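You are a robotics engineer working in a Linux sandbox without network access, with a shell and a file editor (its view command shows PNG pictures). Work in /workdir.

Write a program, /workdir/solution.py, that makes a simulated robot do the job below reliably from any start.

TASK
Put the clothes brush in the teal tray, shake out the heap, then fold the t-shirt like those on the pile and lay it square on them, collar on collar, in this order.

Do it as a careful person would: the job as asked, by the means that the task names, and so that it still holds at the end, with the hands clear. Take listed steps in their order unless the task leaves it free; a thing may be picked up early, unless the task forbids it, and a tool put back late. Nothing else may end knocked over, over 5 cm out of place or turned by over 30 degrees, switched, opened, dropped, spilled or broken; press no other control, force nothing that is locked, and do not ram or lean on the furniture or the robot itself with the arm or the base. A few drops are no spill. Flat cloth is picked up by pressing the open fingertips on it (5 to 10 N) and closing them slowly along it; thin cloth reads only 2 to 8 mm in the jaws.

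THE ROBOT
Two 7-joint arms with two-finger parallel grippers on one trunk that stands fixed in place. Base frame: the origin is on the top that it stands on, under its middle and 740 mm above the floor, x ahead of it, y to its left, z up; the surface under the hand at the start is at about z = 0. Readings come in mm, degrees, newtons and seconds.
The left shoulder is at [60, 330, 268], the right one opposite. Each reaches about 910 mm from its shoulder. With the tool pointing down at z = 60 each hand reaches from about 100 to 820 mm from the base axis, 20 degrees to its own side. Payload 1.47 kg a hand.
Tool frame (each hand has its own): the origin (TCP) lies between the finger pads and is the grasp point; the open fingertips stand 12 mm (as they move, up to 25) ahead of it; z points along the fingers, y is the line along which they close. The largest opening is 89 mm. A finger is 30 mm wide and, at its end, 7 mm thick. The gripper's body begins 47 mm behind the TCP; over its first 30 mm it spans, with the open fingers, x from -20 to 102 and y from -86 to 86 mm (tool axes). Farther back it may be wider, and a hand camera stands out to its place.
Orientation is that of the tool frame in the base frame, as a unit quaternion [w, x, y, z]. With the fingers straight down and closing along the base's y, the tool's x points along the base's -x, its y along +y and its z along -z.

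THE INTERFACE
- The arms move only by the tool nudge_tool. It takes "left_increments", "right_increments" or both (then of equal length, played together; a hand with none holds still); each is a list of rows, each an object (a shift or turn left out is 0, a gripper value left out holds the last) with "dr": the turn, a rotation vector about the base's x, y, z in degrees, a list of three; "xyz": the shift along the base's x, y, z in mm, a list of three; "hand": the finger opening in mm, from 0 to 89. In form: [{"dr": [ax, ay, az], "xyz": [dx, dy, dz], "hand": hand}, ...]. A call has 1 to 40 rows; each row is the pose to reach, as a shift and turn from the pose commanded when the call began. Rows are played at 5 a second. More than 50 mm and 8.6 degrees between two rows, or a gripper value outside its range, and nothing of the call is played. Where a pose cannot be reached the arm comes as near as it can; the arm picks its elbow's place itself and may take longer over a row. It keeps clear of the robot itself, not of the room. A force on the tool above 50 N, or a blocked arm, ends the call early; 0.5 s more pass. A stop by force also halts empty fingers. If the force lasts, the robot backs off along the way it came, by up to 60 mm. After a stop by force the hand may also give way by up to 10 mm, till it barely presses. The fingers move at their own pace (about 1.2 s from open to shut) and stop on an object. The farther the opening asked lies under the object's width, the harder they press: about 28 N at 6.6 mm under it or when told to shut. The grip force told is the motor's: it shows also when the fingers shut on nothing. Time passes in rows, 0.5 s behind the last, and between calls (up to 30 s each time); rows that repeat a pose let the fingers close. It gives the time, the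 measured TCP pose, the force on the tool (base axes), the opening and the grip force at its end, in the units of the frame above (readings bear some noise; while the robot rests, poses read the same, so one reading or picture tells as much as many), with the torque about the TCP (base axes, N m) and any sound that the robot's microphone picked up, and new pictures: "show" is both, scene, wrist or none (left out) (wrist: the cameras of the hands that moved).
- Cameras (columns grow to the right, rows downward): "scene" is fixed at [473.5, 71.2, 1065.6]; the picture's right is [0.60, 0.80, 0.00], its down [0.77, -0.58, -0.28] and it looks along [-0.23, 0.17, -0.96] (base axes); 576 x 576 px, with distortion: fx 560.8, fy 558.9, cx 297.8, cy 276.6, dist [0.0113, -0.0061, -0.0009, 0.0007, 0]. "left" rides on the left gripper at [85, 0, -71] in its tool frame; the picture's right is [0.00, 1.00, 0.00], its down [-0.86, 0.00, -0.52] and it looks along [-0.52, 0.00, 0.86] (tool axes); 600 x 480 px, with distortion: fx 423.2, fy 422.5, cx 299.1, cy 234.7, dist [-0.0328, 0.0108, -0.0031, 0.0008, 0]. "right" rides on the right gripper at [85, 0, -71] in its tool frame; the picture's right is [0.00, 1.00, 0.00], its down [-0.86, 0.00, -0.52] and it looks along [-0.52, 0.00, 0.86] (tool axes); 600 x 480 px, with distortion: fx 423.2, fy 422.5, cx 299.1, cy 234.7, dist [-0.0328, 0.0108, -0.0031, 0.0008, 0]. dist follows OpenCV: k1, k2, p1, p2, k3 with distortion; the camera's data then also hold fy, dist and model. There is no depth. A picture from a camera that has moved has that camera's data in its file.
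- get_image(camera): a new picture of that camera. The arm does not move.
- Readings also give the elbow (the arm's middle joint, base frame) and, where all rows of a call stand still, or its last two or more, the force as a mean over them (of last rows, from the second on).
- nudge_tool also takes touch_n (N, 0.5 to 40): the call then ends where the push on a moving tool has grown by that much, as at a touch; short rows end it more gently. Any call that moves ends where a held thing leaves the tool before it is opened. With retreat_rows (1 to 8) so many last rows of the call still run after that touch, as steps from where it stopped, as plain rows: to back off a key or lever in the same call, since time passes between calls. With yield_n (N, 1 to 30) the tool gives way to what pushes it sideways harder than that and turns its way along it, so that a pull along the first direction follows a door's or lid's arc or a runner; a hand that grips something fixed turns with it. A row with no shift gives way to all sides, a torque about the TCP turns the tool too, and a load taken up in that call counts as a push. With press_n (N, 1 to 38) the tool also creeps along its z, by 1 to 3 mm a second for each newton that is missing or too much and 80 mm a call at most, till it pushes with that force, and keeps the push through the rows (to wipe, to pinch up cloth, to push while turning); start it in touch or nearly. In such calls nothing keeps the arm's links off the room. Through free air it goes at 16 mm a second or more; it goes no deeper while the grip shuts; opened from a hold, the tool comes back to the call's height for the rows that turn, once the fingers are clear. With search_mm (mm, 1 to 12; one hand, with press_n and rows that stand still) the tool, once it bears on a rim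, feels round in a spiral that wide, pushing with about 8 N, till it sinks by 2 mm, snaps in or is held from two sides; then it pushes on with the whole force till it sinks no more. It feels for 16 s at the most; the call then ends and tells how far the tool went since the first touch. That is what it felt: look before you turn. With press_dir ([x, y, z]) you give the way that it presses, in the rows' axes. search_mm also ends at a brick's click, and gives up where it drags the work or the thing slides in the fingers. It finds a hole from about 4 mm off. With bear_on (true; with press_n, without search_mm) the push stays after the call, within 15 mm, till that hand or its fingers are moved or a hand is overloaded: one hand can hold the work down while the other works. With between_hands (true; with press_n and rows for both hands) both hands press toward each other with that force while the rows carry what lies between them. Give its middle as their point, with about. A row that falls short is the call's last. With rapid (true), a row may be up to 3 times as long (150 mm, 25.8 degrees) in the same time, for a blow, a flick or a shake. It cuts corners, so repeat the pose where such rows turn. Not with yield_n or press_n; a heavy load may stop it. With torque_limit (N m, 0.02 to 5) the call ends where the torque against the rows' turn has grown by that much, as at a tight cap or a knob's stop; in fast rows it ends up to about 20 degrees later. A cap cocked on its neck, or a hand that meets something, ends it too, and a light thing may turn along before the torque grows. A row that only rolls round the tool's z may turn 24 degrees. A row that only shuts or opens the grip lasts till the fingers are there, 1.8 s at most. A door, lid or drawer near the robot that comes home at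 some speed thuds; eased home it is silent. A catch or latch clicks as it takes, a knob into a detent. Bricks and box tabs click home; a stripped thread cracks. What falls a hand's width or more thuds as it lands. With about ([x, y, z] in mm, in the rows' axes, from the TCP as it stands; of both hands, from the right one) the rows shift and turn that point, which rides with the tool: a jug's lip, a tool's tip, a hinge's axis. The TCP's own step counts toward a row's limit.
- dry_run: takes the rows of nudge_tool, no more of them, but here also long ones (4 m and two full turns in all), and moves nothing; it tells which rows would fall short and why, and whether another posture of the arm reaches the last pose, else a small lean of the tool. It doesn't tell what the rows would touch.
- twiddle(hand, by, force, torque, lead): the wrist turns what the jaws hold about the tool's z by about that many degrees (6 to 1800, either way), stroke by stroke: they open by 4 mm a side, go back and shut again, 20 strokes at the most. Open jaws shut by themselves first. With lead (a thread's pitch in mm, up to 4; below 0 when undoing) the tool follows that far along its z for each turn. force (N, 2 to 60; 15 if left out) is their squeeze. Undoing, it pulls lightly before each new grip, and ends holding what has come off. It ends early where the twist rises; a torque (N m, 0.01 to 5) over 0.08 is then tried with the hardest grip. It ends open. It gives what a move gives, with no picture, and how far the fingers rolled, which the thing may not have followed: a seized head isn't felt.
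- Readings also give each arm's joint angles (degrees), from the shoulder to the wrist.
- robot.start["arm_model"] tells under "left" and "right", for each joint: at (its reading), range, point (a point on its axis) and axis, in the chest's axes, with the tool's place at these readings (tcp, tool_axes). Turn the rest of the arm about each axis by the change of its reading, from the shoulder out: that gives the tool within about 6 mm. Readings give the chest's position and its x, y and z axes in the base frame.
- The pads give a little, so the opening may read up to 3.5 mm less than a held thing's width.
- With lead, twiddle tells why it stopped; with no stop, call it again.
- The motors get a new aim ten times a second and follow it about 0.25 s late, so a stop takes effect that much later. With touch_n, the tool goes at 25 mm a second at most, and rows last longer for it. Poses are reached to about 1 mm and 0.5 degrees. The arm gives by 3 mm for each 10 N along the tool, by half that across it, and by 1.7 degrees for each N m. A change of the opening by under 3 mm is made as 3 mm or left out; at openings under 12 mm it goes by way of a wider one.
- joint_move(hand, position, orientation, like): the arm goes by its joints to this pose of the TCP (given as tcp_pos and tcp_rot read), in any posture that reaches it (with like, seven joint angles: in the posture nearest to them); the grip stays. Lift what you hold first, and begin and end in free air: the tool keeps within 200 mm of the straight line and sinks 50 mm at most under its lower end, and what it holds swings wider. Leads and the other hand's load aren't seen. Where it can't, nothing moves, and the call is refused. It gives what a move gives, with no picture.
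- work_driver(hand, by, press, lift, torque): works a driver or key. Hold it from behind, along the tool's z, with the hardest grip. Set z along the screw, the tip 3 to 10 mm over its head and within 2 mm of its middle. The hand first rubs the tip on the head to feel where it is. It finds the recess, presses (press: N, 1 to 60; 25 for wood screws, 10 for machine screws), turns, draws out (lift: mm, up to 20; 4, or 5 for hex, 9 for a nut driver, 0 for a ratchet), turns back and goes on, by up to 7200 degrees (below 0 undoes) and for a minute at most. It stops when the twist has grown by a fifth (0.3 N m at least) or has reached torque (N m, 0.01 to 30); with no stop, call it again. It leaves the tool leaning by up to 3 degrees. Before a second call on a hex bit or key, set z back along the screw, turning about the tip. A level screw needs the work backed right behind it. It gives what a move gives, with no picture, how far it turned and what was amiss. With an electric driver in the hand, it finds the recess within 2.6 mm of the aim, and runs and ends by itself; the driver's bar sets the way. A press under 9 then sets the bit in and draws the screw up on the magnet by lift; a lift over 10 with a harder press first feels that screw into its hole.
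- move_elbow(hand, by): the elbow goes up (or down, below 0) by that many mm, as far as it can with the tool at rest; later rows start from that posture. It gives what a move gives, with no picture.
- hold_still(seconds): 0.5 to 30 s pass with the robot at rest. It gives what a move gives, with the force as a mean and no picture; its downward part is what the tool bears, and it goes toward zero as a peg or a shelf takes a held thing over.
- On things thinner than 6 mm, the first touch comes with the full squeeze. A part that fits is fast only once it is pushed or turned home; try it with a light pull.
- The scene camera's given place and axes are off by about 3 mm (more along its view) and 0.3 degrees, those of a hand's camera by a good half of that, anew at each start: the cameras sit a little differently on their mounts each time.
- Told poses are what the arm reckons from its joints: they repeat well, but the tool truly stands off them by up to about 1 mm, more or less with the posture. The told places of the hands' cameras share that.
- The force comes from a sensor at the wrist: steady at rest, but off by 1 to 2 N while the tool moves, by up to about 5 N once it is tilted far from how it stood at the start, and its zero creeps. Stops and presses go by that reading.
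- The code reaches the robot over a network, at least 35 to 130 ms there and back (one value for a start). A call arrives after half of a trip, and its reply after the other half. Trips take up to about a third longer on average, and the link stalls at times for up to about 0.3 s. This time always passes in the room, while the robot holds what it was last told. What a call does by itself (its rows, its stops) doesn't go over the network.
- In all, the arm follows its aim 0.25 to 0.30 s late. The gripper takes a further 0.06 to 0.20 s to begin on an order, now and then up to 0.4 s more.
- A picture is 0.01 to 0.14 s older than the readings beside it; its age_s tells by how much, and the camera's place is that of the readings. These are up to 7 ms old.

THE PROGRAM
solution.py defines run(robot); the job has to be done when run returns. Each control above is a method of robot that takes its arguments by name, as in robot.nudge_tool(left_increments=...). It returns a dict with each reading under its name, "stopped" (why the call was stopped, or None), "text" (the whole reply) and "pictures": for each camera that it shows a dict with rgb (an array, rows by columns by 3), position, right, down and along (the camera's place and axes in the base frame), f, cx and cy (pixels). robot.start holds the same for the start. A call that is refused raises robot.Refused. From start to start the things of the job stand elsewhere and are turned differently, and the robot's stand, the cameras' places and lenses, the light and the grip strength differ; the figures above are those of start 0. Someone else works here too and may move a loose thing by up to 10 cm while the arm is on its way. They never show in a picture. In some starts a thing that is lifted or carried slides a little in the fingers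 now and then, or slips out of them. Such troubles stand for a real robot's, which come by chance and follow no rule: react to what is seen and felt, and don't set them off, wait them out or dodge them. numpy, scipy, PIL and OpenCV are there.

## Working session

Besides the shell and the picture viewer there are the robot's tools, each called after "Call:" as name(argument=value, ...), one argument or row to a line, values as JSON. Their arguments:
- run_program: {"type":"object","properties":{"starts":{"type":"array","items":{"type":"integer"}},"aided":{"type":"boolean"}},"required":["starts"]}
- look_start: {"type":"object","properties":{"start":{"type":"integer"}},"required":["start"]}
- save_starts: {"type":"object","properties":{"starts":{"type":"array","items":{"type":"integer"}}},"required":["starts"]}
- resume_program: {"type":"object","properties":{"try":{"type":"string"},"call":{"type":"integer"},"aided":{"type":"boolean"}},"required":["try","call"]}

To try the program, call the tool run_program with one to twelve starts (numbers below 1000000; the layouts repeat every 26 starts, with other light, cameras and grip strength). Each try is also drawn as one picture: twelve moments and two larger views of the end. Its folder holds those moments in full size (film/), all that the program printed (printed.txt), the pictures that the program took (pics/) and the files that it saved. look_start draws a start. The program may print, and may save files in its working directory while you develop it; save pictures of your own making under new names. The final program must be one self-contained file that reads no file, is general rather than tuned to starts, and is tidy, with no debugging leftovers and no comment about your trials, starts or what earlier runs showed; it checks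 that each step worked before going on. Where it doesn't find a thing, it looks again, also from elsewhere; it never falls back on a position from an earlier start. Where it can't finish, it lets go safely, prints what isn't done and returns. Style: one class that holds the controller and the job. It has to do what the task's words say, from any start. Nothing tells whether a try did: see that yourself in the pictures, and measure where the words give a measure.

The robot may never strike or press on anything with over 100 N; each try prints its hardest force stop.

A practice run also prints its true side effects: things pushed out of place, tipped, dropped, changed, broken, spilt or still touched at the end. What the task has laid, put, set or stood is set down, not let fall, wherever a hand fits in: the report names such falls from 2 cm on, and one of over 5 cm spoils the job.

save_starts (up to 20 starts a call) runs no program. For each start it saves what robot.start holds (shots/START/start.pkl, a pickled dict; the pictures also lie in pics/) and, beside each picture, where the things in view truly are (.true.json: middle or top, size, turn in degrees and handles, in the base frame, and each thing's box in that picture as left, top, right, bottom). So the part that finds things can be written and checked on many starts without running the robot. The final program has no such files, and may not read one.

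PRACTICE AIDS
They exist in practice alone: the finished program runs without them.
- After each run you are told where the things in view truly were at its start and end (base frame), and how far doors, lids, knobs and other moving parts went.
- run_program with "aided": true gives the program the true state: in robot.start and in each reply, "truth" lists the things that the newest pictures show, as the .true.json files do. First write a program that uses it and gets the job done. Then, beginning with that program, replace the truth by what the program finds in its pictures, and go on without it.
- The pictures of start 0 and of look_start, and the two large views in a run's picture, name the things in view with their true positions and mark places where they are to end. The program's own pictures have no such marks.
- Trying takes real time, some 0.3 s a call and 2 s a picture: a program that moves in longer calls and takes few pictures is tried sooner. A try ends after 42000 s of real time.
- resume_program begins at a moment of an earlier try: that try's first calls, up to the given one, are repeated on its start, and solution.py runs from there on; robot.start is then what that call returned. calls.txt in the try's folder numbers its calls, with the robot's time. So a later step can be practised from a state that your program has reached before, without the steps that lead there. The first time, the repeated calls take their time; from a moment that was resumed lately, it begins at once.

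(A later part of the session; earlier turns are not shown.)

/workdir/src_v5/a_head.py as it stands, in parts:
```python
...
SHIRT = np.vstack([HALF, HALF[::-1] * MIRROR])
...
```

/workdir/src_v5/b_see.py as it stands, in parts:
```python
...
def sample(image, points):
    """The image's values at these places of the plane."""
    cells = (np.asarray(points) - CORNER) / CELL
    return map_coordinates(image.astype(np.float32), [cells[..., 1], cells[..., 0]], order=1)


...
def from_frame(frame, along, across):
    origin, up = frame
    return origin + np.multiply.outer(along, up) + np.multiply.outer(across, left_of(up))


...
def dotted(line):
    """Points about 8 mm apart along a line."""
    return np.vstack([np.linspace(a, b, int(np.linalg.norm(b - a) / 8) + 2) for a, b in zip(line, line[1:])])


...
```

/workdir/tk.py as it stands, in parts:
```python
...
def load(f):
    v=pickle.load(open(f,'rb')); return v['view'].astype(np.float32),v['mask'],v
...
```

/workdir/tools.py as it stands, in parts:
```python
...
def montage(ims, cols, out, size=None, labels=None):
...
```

View /workdir/tmp/m16.png

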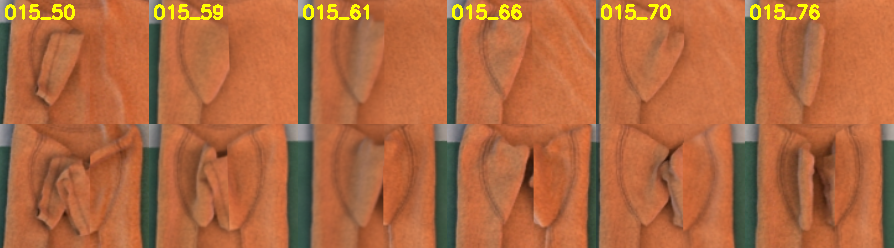

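View /workdir/tmp/m17.png

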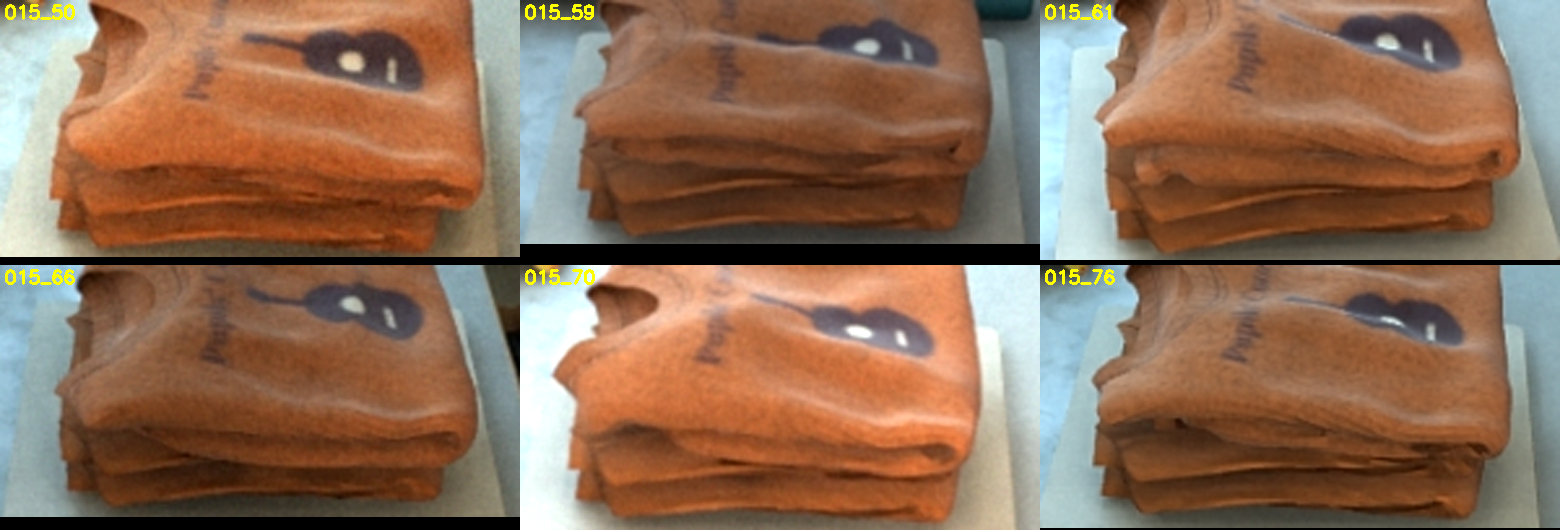

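View /workdir/tmp/m.png

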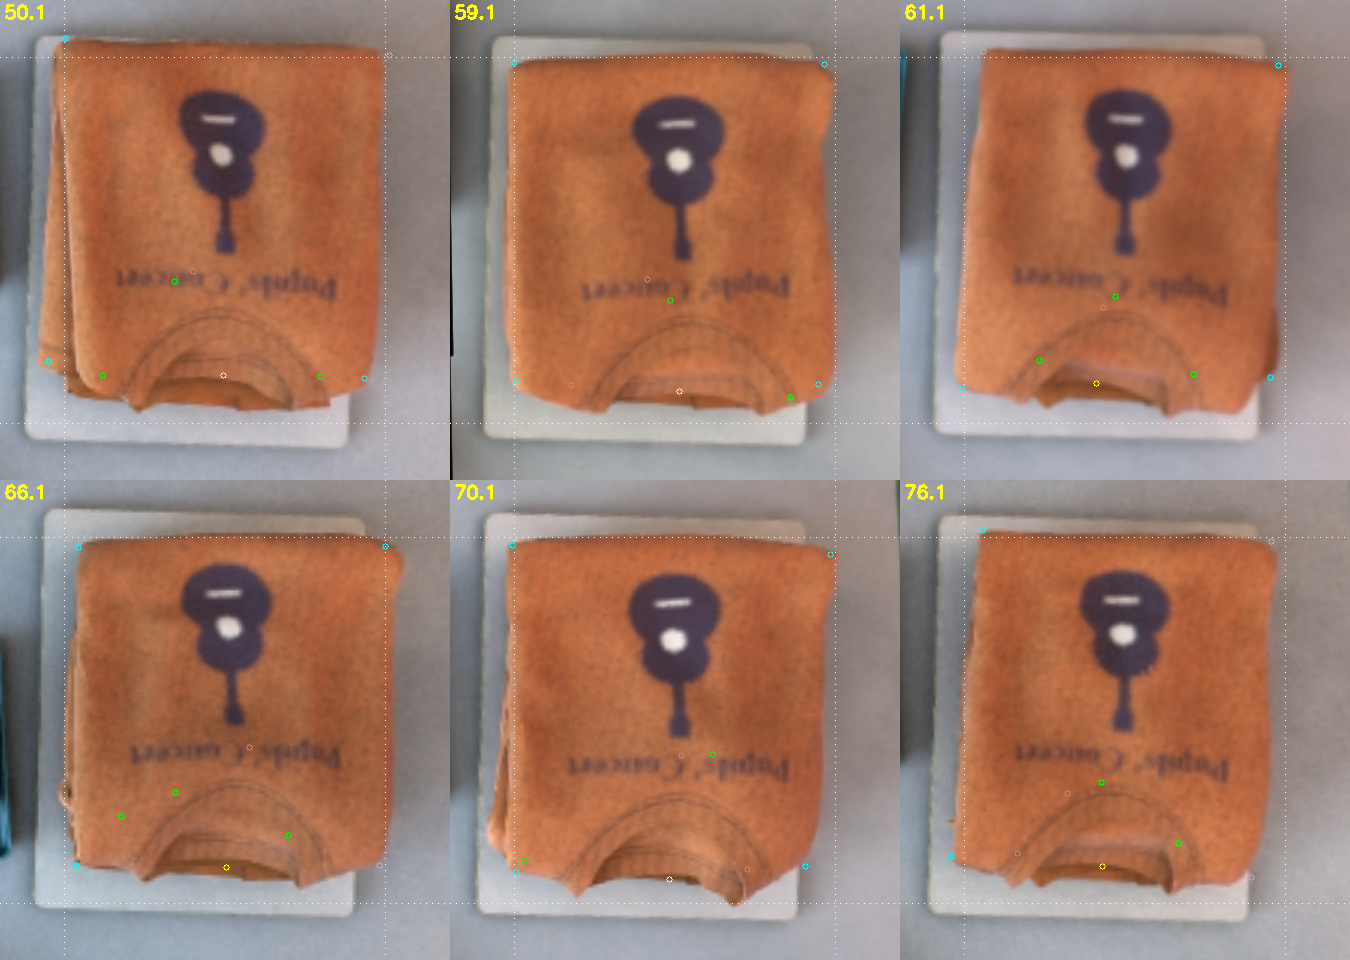

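```bash
cd /workdir && ls -ld --time-style=full-iso runs/013_* runs/015_* | awk '{print $7,$9}' | cut -c1-8,19-80 | column -c 160; ls -l --time-style=full-iso runs/015_start47/ runs/015_start47/pics | awk '{print $7,$9}' | cut -c1-8,19-80 | column -c 160; python3 - <<'E'
import glob,re
for d in sorted(glob.glob('runs/01[35]_*')):
    L=[re.match(r'#(\d+) (\d+)/(\d+) (\S+)',l) for l in open(d+'/log.txt')]
    L=[(int(m[1]),int(m[2]),int(m[3]),m[4]) for m in L if m]
    out=[]
    for a,b in zip(L,L[1:]):
        if b[2]-a[2]>330: out.append('%d-%d:%d/%d@%d'%(a[0],b[0],b[1]-a[1],b[2]-a[2],b[2]))
    print(d[5:],' '.join(out))
E
```

```text
013_start40 18-21:10/532@967 23-25:8/442@1663 35-38:14/400@3043 44-47:13/443@3825
013_start41 18-20:9/572@1081 23-25:8/531@2124 25-26:4/504@2628 36-39:15/630@4033 53-56:14/379@5231
013_start42 18-20:8/431@847 23-25:8/385@1806 33-36:12/497@3032 43-46:8/363@3819 69-72:12/342@5592
013_start44 18-20:9/433@690 22-24:8/413@1361 37-40:12/621@2824 45-48:13/466@3562
013_start45 18-20:8/454@882 22-24:8/448@1576 34-37:13/418@3034 42-45:9/383@3705
013_start46 18-20:8/501@904 22-25:12/527@1743 34-37:14/482@3101 44-47:12/409@4077 66-69:13/421@6109 116-119:11/786@9225 121-123:9/541@9917
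013_start47 18-20:7/411@683 22-25:10/422@1417
013_start50 49-52:12/651@1175 52-58:14/624@1799
013_start56 18-20:8/489@950 22-24:9/612@1817
013_start58 18-20:9/564@1014 23-25:8/383@2016 27-29:4/379@2750 35-38:14/449@3387 48-51:13/361@4330 58-60:9/366@5227 69-72:13/388@6114
013_start60 18-20:8/486@957 22-24:8/398@1584 33-36:12/608@2847 49-52:13/362@4076
013_start63 18-20:8/496@925 23-26:9/451@1920 34-37:14/455@3096 42-45:12/487@3916
015_start47 
015_start50 23-25:8/539@865 27-29:9/437@1752 38-41:12/357@2702
015_start56 
015_start59 18-20:7/510@829 22-24:8/407@1616 36-39:12/372@2635 52-55:12/440@3659
015_start61 18-20:7/529@844 22-24:9/518@1752 33-36:12/392@2787 49-52:12/363@3852
015_start64 
015_start65 
015_start66 18-20:9/630@1022 22-24:10/452@1840
015_start68 
015_start70 19-21:8/586@873 23-26:11/605@1925
015_start73 
015_start76 25-27:8/530@912 29-31:9/523@1858 49-52:13/392@3479bash: column: command not found
bash: column: command not found
```

```bash
cd /workdir && for d in runs/00[589]_* runs/012_*; do echo -n "$(basename $d):$(test -f $d/calls.txt && echo ok || echo DIED) "; done; echo; ls runs/015_start66 | grep -v jpg | tr '\n' ' '; grep -E "pinched|tail" runs/015_start{50,66,76,59,70,61}/log.txt | awk -F: '{c[$1]++; if (c[$1]<=4) print}' | cut -c10-160
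```

```text
005_start0:ok 005_start1:ok 005_start10:ok 005_start11:ok 005_start13:ok 005_start2:ok 005_start3:ok 005_start4:ok 005_start5:ok 005_start6:ok 005_start7:ok 005_start9:ok 008_start0:ok 008_start1:ok 008_start10:ok 008_start11:ok 008_start13:ok 008_start2:DIED 008_start3:ok 008_start4:ok 008_start5:ok 008_start6:ok 008_start7:ok 008_start9:ok 009_start10:ok 009_start12:ok 009_start14:ok 009_start15:ok 009_start16:ok 009_start17:ok 009_start18:ok 009_start19:ok 009_start20:ok 009_start24:ok 009_start25:ok 009_start8:ok 012_start21:ok 012_start22:ok 012_start23:ok 012_start27:ok 012_start28:ok 012_start29:ok 012_start30:ok 012_start31:ok 012_start33:ok 012_start35:ok 012_start37:ok 012_start39:ok 
calls.txt film film.png log.txt pics printed.txt solution.py text.txt truth.txt v01.pkl v02.pkl v03.pkl v04.pkl v05.pkl v06.pkl v07.pkl v08.pkl v09.pkl v10.pkl v11.pkl start50/log.txt:#23 48/326 pinched | l [371,419,491] o88.8 Fz0.1 r [531,18,4] o6.0 Fz5.1
start50/log.txt:#25 56/865 tail v02 | l [370,211,395] o88.8 Fz-0.1 r [390,-320,190] o4.8 Fz-0.3
start50/log.txt:#27 62/1315 pinched | l [340,31,2] o3.6 Fz6.8 r [390,-320,190] o4.8 Fz-0.2
start50/log.txt:#29 71/1752 tail v03 | l [392,279,191] o3.1 Fz-0.3 r [371,-251,396] o88.8 Fz0.0
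start66/log.txt:#18 38/392 pinched | l [371,419,490] o88.7 Fz-0.2 r [344,49,8] o7.6 Fz12.0
start66/log.txt:#20 47/1022 tail v02 | l [370,211,395] o88.7 Fz0.2 r [391,-319,190] o7.2 Fz-0.2
start66/log.txt:#22 52/1388 pinched | l [291,-88,3] o5.5 Fz5.5 r [391,-319,190] o7.2 Fz-0.4
start66/log.txt:#24 62/1840 tail v03 | l [390,280,190] o4.8 Fz-0.4 r [370,-250,395] o88.7 Fz-0.1
start76/log.txt:#25 51/382 pinched | l [370,419,491] o88.8 Fz0.0 r [532,19,3] o6.0 Fz6.5
start76/log.txt:#27 59/912 tail v02 | l [371,210,395] o88.8 Fz0.1 r [391,-319,190] o5.2 Fz-0.1
start76/log.txt:#29 64/1335 pinched | l [320,14,5] o4.4 Fz8.2 r [391,-318,190] o5.2 Fz-0.4
start76/log.txt:#31 73/1858 tail v03 | l [391,280,190] o3.2 Fz-0.1 r [370,-251,395] o88.8 Fz-0.1
start59/log.txt:#18 39/319 pinched | l [371,419,491] o88.4 Fz-0.2 r [528,15,4] o6.0 Fz6.5
start59/log.txt:#20 46/829 tail v02 | l [370,210,395] o88.4 Fz-0.2 r [389,-320,190] o5.3 Fz0.0
start59/log.txt:#22 52/1209 pinched | l [340,38,3] o4.1 Fz7.9 r [389,-320,190] o5.3 Fz0.0
start59/log.txt:#24 60/1616 tail v03 | l [390,280,190] o3.2 Fz0.0 r [370,-250,395] o88.7 Fz0.3
start70/log.txt:#19 40/287 pinched | l [370,420,490] o88.8 Fz0.0 r [432,-60,2] o6.1 Fz4.3
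start70/log.txt:#21 48/873 tail v02 | l [371,211,395] o88.8 Fz0.0 r [391,-319,191] o5.1 Fz-0.1
start70/log.txt:#23 54/1320 pinched | l [379,-94,3] o6.1 Fz6.1 r [391,-319,191] o5.1 Fz0.1
start70/log.txt:#26 65/1925 tail v03 | l [391,279,191] o4.8 Fz0.0 r [370,-250,396] o88.8 Fz0.3
start61/log.txt:#18 39/315 pinched | l [370,420,490] o88.8 Fz-0.1 r [538,13,4] o6.3 Fz5.6
start61/log.txt:#20 46/844 tail v02 | l [371,211,396] o88.8 Fz-0.2 r [391,-319,190] o4.8 Fz-0.3
start61/log.txt:#22 52/1234 pinched | l [338,47,3] o7.2 Fz4.9 r [391,-319,190] o4.8 Fz-0.2
start61/log.txt:#24 61/1752 tail v03 | l [391,279,190] o6.0 Fz-0.3 r [370,-251,396] o88.8 Fz0.0
```

```bash
cd /workdir && grep -E "pinched|landed|side |packet" runs/015_start61/log.txt | tail -11 | cut -c1-140; ls runs/015_start61/*.jpg | sed 's/.*\///' | tr '\n' ' '; cat tv.py; sed -n 1,40p tools.py
```

```text
#39 94/2861 pinched | l [462,104,3] o2.7 Fz5.3 r [341,-154,3] o3.9 Fz5.2
#47 117/3310 pinched | l [556,152,3] o3.3 Fz5.1 r [549,-154,2] o2.7 Fz4.3
#54 139/3954 pinched | l [548,182,5] o3.9 Fz8.7 r [155,143,3] o3.6 Fz5.8
#55 141/4026 landed | l [546,42,50] o3.6 Fz0.1 r [155,76,12] o3.6 Fz1.2
#57 146/4085 side v07 ([146,-1] [1,-0]) | l [369,260,490] o88.8 Fz0.0 r [370,-300,490] o88.5 Fz0.0
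#59 151/4176 pinched | l [159,-147,3] o3.3 Fz4.7 r [522,-188,4] o3.9 Fz8.1
#60 153/4247 landed | l [159,-77,12] o3.3 Fz0.4 r [521,-46,54] o3.9 Fz0.1
#62 158/4301 side v08 ([146,-1] [1,-0]) | l [371,260,491] o88.8 Fz0.0 r [369,-299,490] o88.8 Fz0.0
#64 163/4384 pinched | l [168,66,5] o3.6 Fz7.8 r [169,-80,4] o2.4 Fz6.6
#65 167/4503 landed | l [602,66,19] o3.6 Fz1.1 r [606,-82,18] o2.4 Fz0.1
#67 171/4576 packet v09 ([146,-1] [1,-0]) | l [370,260,490] o88.8 Fz0.0 r [371,-300,490] o88.8 Fz0.0
f053_l.jpg f053_r.jpg f054_l.jpg f054_r.jpg f055_l.jpg f055_r.jpg f056_l.jpg f056_r.jpg f057_l.jpg f057_r.jpg f058_l.jpg f058_r.jpg f059_l.jpg f059_r.jpg f060_l.jpg f060_r.jpg f061_l.jpg f061_r.jpg f062_l.jpg f062_r.jpg f063_l.jpg f063_r.jpg f064_l.jpg f064_r.jpg f065_l.jpg f065_r.jpg f066_l.jpg f066_r.jpg f067_l.jpg f067_r.jpg f068_l.jpg f069_l.jpg f069_r.jpg f070_l.jpg f070_r.jpg f071_l.jpg f071_r.jpg f072_s.jpg f073_l.jpg f073_r.jpg f074_s.jpg f075_l.jpg f075_r.jpg f076_s.jpg f077_l.jpg f077_r.jpg f078_r.jpg f079_l.jpg f080_l.jpg f080_r.jpg f081_l.jpg f081_r.jpg f082_l.jpg f083_l.jpg f083_r.jpg f084_r.jpg f085_l.jpg import sys,glob,json,os,time; sys.path.insert(0,'/workdir')
exec(open('/workdir/src/a_head.py').read()+open('/workdir/src/b_see.py').read())
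from tools import montage,loadpic,looks
def show(view,x0=60,x1=660,y0=-420,y1=340,scale=1.0):
    im=np.clip(np.exp(np.nan_to_num(view,nan=-5))*140,0,255).astype(np.uint8)[...,::-1].copy(); return im
def px(p): return tuple(int(round(v)) for v in (np.asarray(p)-CORNER)/CELL)
def crop(im,x0=60,x1=660,y0=-420,y1=340):
    a,b=px((x0,y0)),px((x1,y1)); return np.ascontiguousarray(im[a[1]:b[1],a[0]:b[0]].transpose(1,0,2)[::-1,::-1])
import cv2, numpy as np, glob, json, pickle
def montage(ims, cols, out, size=None, labels=None):
    r=[]
    for i,im in enumerate(ims):
        if isinstance(im,str): im=cv2.imread(im)
        if size: im=cv2.resize(im,size,interpolation=cv2.INTER_AREA)
        im=im.copy()
        if im.ndim==2: im=cv2.cvtColor(im,cv2.COLOR_GRAY2BGR)
        if labels: cv2.putText(im,str(labels[i]),(4,18),0,0.6,(0,255,255),2)
        r.append(im)
    h=max(i.shape[0] for i in r); w=max(i.shape[1] for i in r)
    rows=(len(r)+cols-1)//cols
    M=np.zeros((rows*h,cols*w,3),np.uint8)
    for i,im in enumerate(r):
        M[i//cols*h:i//cols*h+im.shape[0], i%cols*w:i%cols*w+im.shape[1]]=im
    cv2.imwrite(out,M)
def project(pic,P):
    P=np.asarray(P,float); d=P-np.asarray(pic['position'],float)
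    z=d@np.asarray(pic['along']); x=d@np.asarray(pic['right'])/z; y=d@np.asarray(pic['down'])/z
    k1,k2,p1,p2,k3=pic['dist']; r2=x*x+y*y; g=1+k1*r2+k2*r2*r2+k3*r2**3
    xd=x*g+2*p1*x*y+p2*(r2+2*x*x); yd=y*g+p1*(r2+2*y*y)+2*p2*x*y
    u=pic['f']*xd+pic['cx']; v=pic['fy']*yd+pic['cy']
    bad=(z<=1)|(r2>2.0)
    return np.stack([np.where(bad,-1e4,u),np.where(bad,-1e4,v)],-1)
def ortho(pic,z=0,x0=700,x1=-200,y0=900,y1=-500,s=2.0,grid=True):
    xs=np.arange(x0,x1,-s); ys=np.arange(y0,y1,-s)
    X,Y=np.meshgrid(xs,ys,indexing='ij')
    uv=project(pic,np.stack([X,Y,np.full_like(X,z)],-1)).astype(np.float32)
    im=cv2.remap(np.ascontiguousarray(pic['rgb'][...,::-1]),uv[...,0],uv[...,1],cv2.INTER_LINEAR)
    if grid:
        for x in range(int(np.ceil(x1/100))*100,int(x0)+1,100):
            r=int((x0-x)/s); im[min(r,len(im)-1),::4]=255; cv2.putText(im,str(x),(0,r),0,0.4,(0,255,255),1)
        for y in range(int(np.ceil(y1/100))*100,int(y0)+1,100):
            c=int((y0-y)/s); im[::4,min(c,im.shape[1]-1)]=255; cv2.putText(im,str(y),(c,10),0,0.4,(0,255,255),1)
    return im
def loadpic(path):
    p=json.load(open(path.replace('.png','.json'))); p['rgb']=cv2.imread(path)[...,::-1].copy(); return p
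import os
def fused(run,idx,s=2.0,x0=680,x1=40,y0=380,y1=-440,z=5):
    """ortho of wrist pictures with this index: left half from left cam, right half from right"""
```

```bash
cd /workdir && cat > t18.py <<'E'
"""wrist pictures round the first and second sleeve fold"""
from tv import *
import re
ims=[];lab=[]
for d in sys.argv[1:]:
    L=[int(re.match(r'#(\d+)',l)[1]) for l in open(d+'/log.txt') if ' landed' in l][-3:]
    for n,c in ((L[0]-1,'l'),(L[0],'l'),(L[0]+1,'l'),(L[1],'r'),(L[1]+1,'r')):
        im=cv2.imread(f'{d}/f{n:03d}_{c}.jpg'); ims.append(im[130:480,130:470]); lab.append(d[-2:]+' %d%s'%(n,c))
montage(ims,5,'tmp/m.png',labels=lab)
E
python3 t18.py runs/015_start{61,66,59,76}
```

```text
(no output)
```

View /workdir/tmp/m.png

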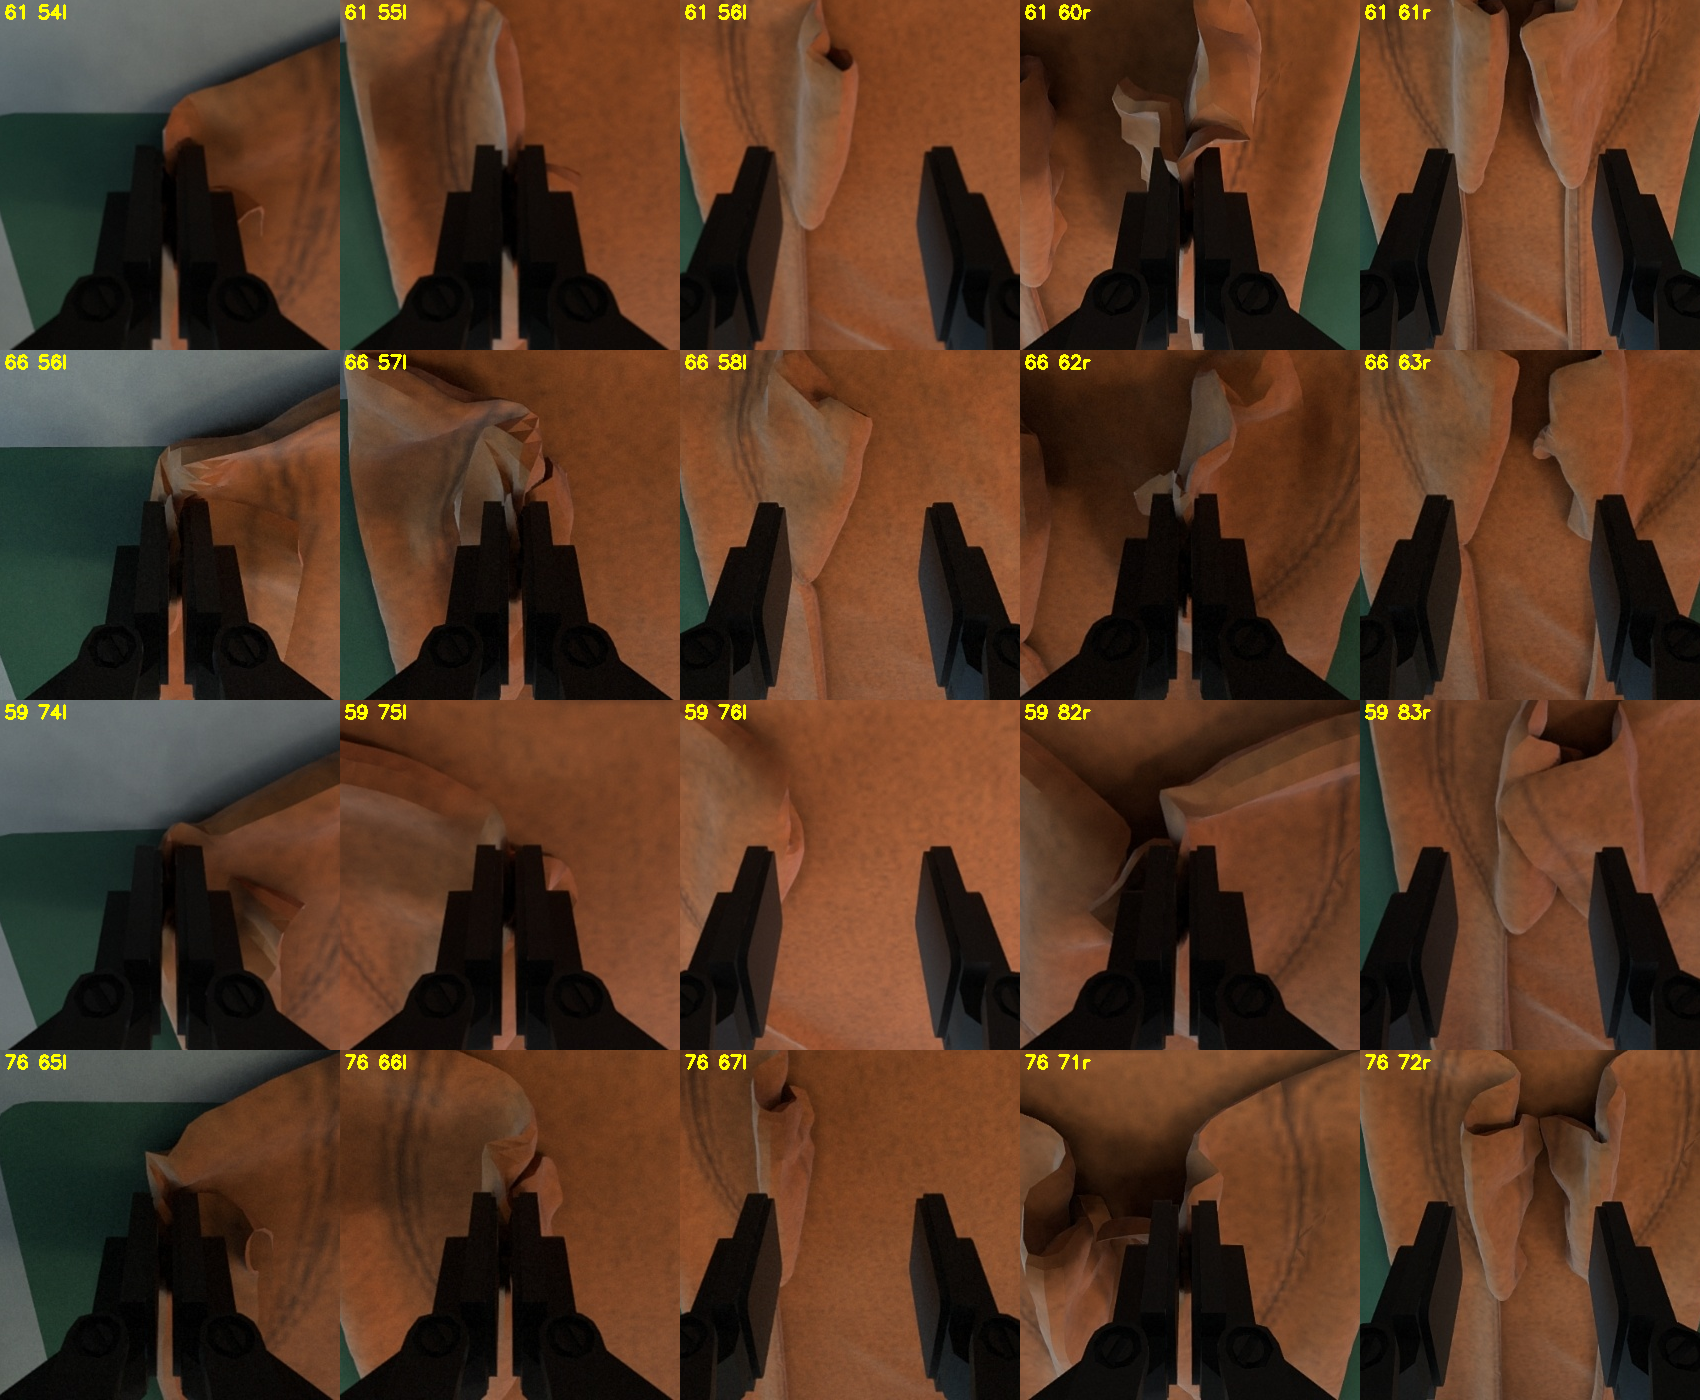

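```bash
cd /workdir && cat > t19.py <<'E'
"""the open shirt just before the side folds: upper part"""
from tv import *
import pickle,re
def local(view,fr,k,lo,hi):
    a,b=np.meshgrid(np.arange(hi,lo,-1/k),np.arange(290,-290,-1/k),indexing='ij'); P=from_frame(fr,a,b)
    im=np.dstack([sample(np.nan_to_num(view[...,c],nan=-5),P) for c in range(3)]); return np.clip(np.exp(im)*190,0,255).astype(np.uint8)[...,::-1].copy()
ims=[];lab=[]; k=float(sys.argv[2])
for d in sys.argv[3:]:
    vs=[pickle.load(open(f,'rb')) for f in sorted(glob.glob(d+'/v*.pkl'))]
    i=[j for j,v in enumerate(vs) if v['what']=='side']
    if not i: continue
    v=vs[i[0]-1]; fr=[r for r in v['rest'] if isinstance(r,tuple)][0]
    im=local(v['view'].astype(np.float32),fr,k,220,500)
    for p in dotted(SHIRT): cv2.circle(im,(int(k*(290-p[1])),int(k*(500-p[0]))),0,(255,255,255),1)
    ims.append(im); lab.append(d[5:].replace('start',''))
montage(ims,int(sys.argv[1]),'tmp/m.png',labels=lab)
E
python3 t19.py 3 1.0 runs/015_* runs/013_*
```

```text
(no output)
```

View /workdir/tmp/m.png

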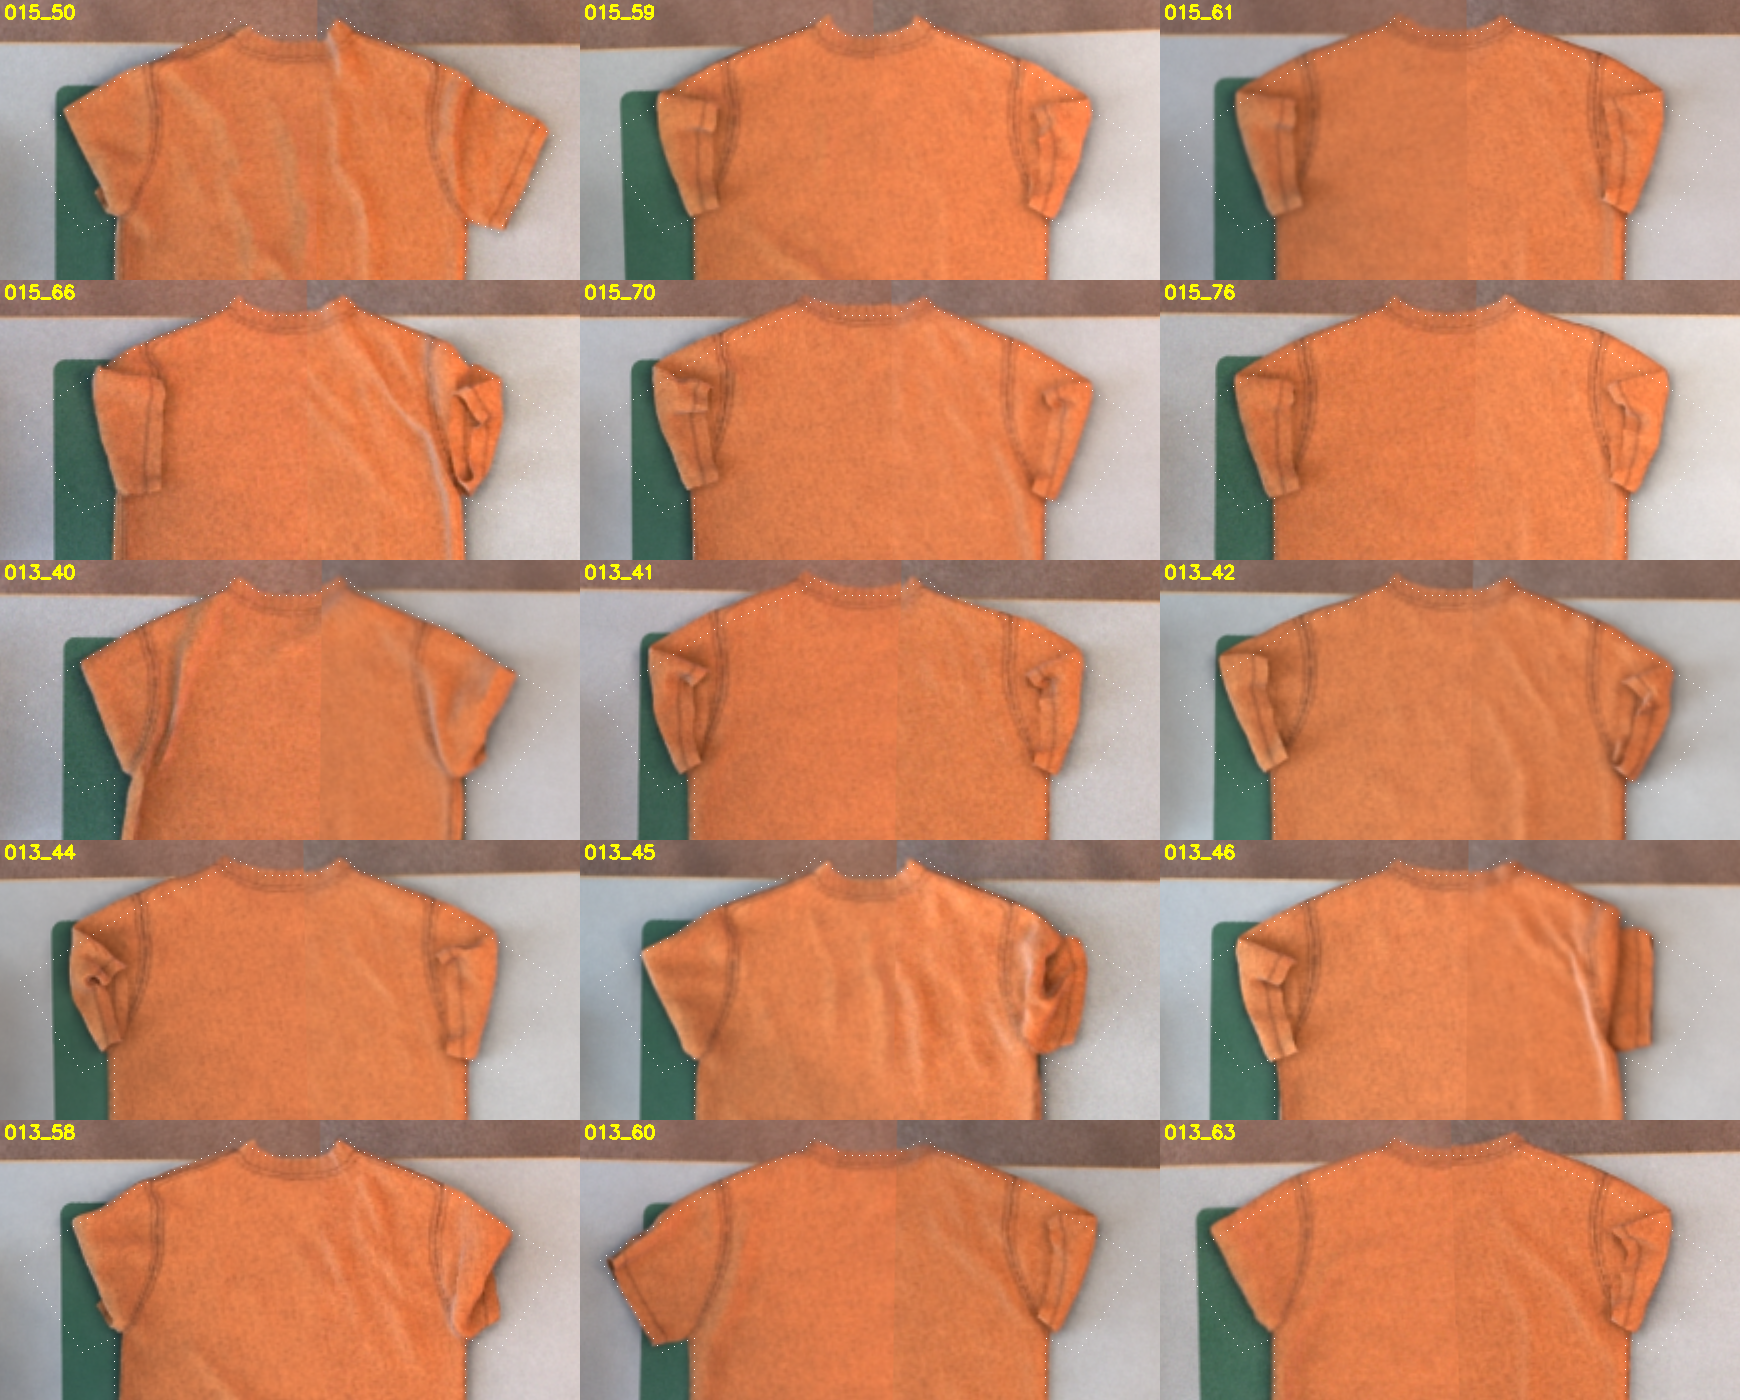

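```bash
cd /workdir && python3 t18.py runs/013_start{60,40,45} runs/015_start50; python3 - <<'E'
import glob,ast
for d in sorted(glob.glob('runs/01[35]_*')):
    try: L=open(d+'/truth.txt').read().splitlines()
    except: continue
    out=[]
    for l in L:
        n,what,rest=l.split(' ',2)
        if what in('state','side','packet','final'):
            T=[t for t in ast.literal_eval(rest) if 'top_z' in t and 'corners' in t]
            if T: out.append('%s:%d'%(what[:2],T[0]['top_z']))
    if len(out)>4: print(d[5:],' '.join(out[-6:]))
print(L[-1][:1500])
E
```

```text
013_start40 st:27 si:32 si:32 pa:41 fi:93 fi:92
013_start41 st:23 si:33 si:37 pa:36 fi:93 fi:91
013_start42 st:29 si:35 si:36 pa:39 fi:94 fi:93
013_start44 st:26 si:34 si:38 pa:36 fi:89 fi:88
013_start45 st:30 si:30 si:34 pa:35 fi:90 fi:92
013_start46 st:33 st:22 si:35 si:43 pa:37 fi:89
013_start58 st:25 si:26 si:31 pa:38 fi:86 fi:91
013_start60 st:20 si:20 si:39 pa:40 fi:92 fi:92
013_start63 st:24 si:27 si:38 pa:38 fi:92 fi:91
015_start50 st:20 si:32 si:37 pa:40 fi:93 fi:87
015_start59 st:22 si:30 si:36 pa:41 fi:88 fi:88
015_start61 st:23 si:48 si:49 pa:46 fi:94 fi:91
015_start66 st:33 si:38 si:38 pa:41 fi:93 fi:92
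015_start70 st:24 si:22 si:39 pa:38 fi:96 fi:95
015_start76 st:23 si:47 si:49 pa:47 fi:90 fi:89
99 checked [{'name': 'orange t-shirt', 'centre': [398.0, 450.0, 66.0], 'corners': [[300.0, 565.0, 78.0], [276.0, 366.0, 56.0], [499.0, 341.0, 62.0], [516.0, 533.0, 65.0]], 'top_z': 89.0, 'own_corners': [[301.0, 414.0, 59.0], [300.0, 521.0, 56.0], [338.0, 486.0, 67.0], [344.0, 463.0, 66.0]], 'lies_open': 0.26, 'neck': [288.0, 465.0, 52.0]}, {'name': 'folded orange t-shirt', 'centre': [385.0, 445.0, 40.0], 'size': [215.0, 244.0, 21.0], 'yaw': 87.0, 'tilt': 0, 'foot_top_z': [30.0, 50.0]}]
```

View /workdir/tmp/m.png

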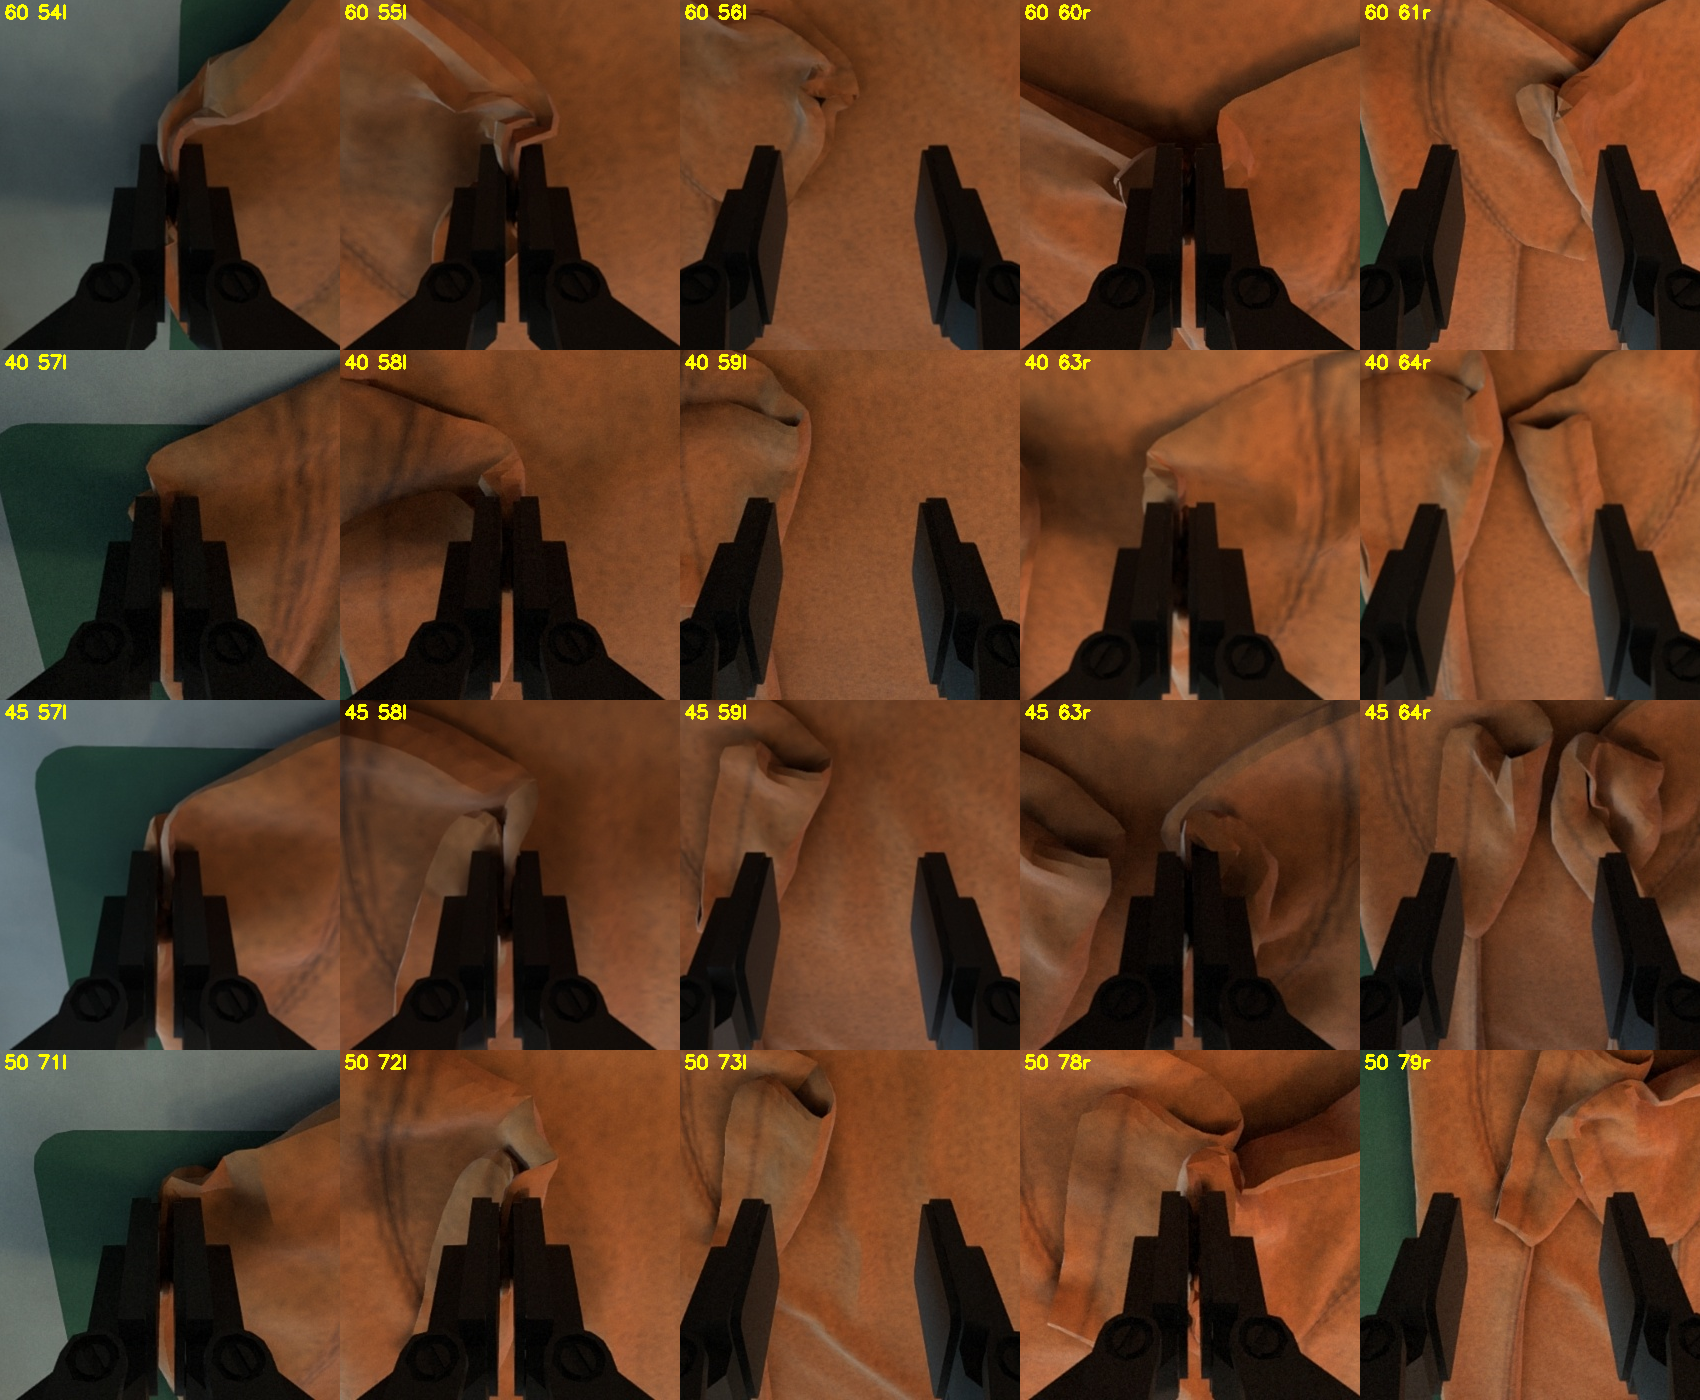

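```bash
cd /workdir && python3 - <<'E'
import glob,ast,re,numpy as np
# free height of two layers, from the presses at the hem corners
hs=[]
for d in sorted(glob.glob('runs/01[35]_*')):
    L=open(d+'/log.txt').read().splitlines()
    for i,l in enumerate(L):
        if ' pressed' in l and i+2<len(L) and ' landed' in L[i+2]:
            for m in re.finditer(r'\[(-?\d+),(-?\d+),(-?\d+)\] o([\d.]+) Fz(-?[\d.]+)',l):
                hs.append((int(m[1]),int(m[2]),int(m[3]),float(m[5])))
hs=np.array(hs)
for name,s in (('hem',(hs[:,0]<250)&(abs(hs[:,1])>120)),('sleeve',hs[:,0]>400),('half',(hs[:,0]<250)&(abs(hs[:,1])<120))):
    print(name,s.sum(),'z',np.percentile(hs[s,2],(10,50,90)),'F',np.percentile(hs[s,3],(10,50,90)))
for l in open('runs/015_start59/truth.txt'):
    if ' state' in l or ' side ' in l: print(l[:330])
E
```

```text
hem 32 z [2. 2. 3.] F [3.81 4.7  5.88]
sleeve 32 z [2. 3. 3.] F [5.22 6.15 7.28]
half 32 z [2.  3.5 4. ] F [2.2  3.4  7.99]
15 state [{'name': 'orange t-shirt', 'centre': [429.0, -3.0, 38.0], 'corners': [[426.0, 124.0, 5.0], [323.0, 26.0, 2.0], [471.0, -85.0, 75.0], [549.0, -3.0, 5.0]], 'top_z': 113.0, 'own_corners': [[453.0, -59.0, 4.0], [410.0, -17.0, 2.0], [443.0, 117.0, 1.0], [499.0, -8.0, 1.0]], 'lies_open': 0.16, 'neck': [432.0, 22.0, 68.0]}]

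39 state [{'name': 'orange t-shirt', 'centre': [356.0, 1.0, 5.0], 'corners': [[228.0, 269.0, 4.0], [209.0, -261.0, 8.0], [444.0, -203.0, 2.0], [584.0, 124.0, 2.0]], 'top_z': 23.0, 'own_corners': [[450.0, 45.0, 2.0], [228.0, 269.0, 4.0], [587.0, 113.0, 4.0], [224.0, -261.0, 6.0]], 'lies_open': 0.66, 'neck': [472.0, -150.0, 2.0]}]
47 state [{'name': 'orange t-shirt', 'centre': [330.0, 7.0, 4.0], 'corners': [[578.0, 202.0, 6.0], [151.0, 173.0, 8.0], [186.0, -211.0, 9.0], [590.0, -142.0, 13.0]], 'top_z': 26.0, 'own_corners': [[590.0, -142.0, 13.0], [578.0, 202.0, 6.0], [249.0, 165.0, 1.0], [241.0, -218.0, 1.0]], 'lies_open': 0.93, 'neck': [109.0, 2.0, 2.0]}
55 state [{'name': 'orange t-shirt', 'centre': [404.0, -5.0, 3.0], 'corners': [[561.0, 204.0, 6.0], [145.0, 170.0, 3.0], [148.0, -176.0, 2.0], [560.0, -222.0, 5.0]], 'top_z': 21.0, 'own_corners': [[148.0, -176.0, 2.0], [149.0, 171.0, 12.0], [544.0, 162.0, 20.0], [549.0, -179.0, 13.0]], 'lies_open': 0.95, 'neck': [622.0, -6.0, 1.
63 state [{'name': 'orange t-shirt', 'centre': [412.0, 2.0, 4.0], 'corners': [[565.0, 210.0, 11.0], [153.0, 178.0, 7.0], [158.0, -173.0, 2.0], [570.0, -210.0, 6.0]], 'top_z': 23.0, 'own_corners': [[158.0, -173.0, 2.0], [153.0, 178.0, 7.0], [551.0, 167.0, 20.0], [553.0, -170.0, 13.0]], 'lies_open': 0.94, 'neck': [627.0, 1.0, -2.0
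72 state [{'name': 'orange t-shirt', 'centre': [404.0, -10.0, 4.0], 'corners': [[160.0, 176.0, 6.0], [141.0, -171.0, 3.0], [547.0, -228.0, 8.0], [566.0, 194.0, 9.0]], 'top_z': 22.0, 'own_corners': [[141.0, -171.0, 3.0], [160.0, 176.0, 6.0], [550.0, 153.0, 21.0], [534.0, -187.0, 14.0]], 'lies_open': 0.92, 'neck': [617.0, -16.0, 2
77 side [{'name': 'orange t-shirt', 'centre': [402.0, -34.0, 6.0], 'corners': [[146.0, 94.0, 10.0], [141.0, -170.0, 3.0], [547.0, -228.0, 8.0], [610.0, 84.0, 9.0]], 'top_z': 30.0, 'own_corners': [[141.0, -170.0, 3.0], [161.0, 38.0, 22.0], [537.0, -8.0, 5.0], [534.0, -187.0, 14.0]], 'lies_open': 0.74, 'neck': [616.0, -16.0, 2.0]}
84 side [{'name': 'orange t-shirt', 'centre': [403.0, -6.0, 7.0], 'corners': [[610.0, 84.0, 8.0], [145.0, 94.0, 10.0], [140.0, -101.0, 3.0], [608.0, -105.0, 14.0]], 'top_z': 36.0, 'own_corners': [[145.0, -47.0, 18.0], [161.0, 39.0, 22.0], [536.0, -3.0, 9.0], [535.0, 27.0, 32.0]], 'lies_open': 0.55, 'neck': [616.0, -17.0, 2.0]}]
```

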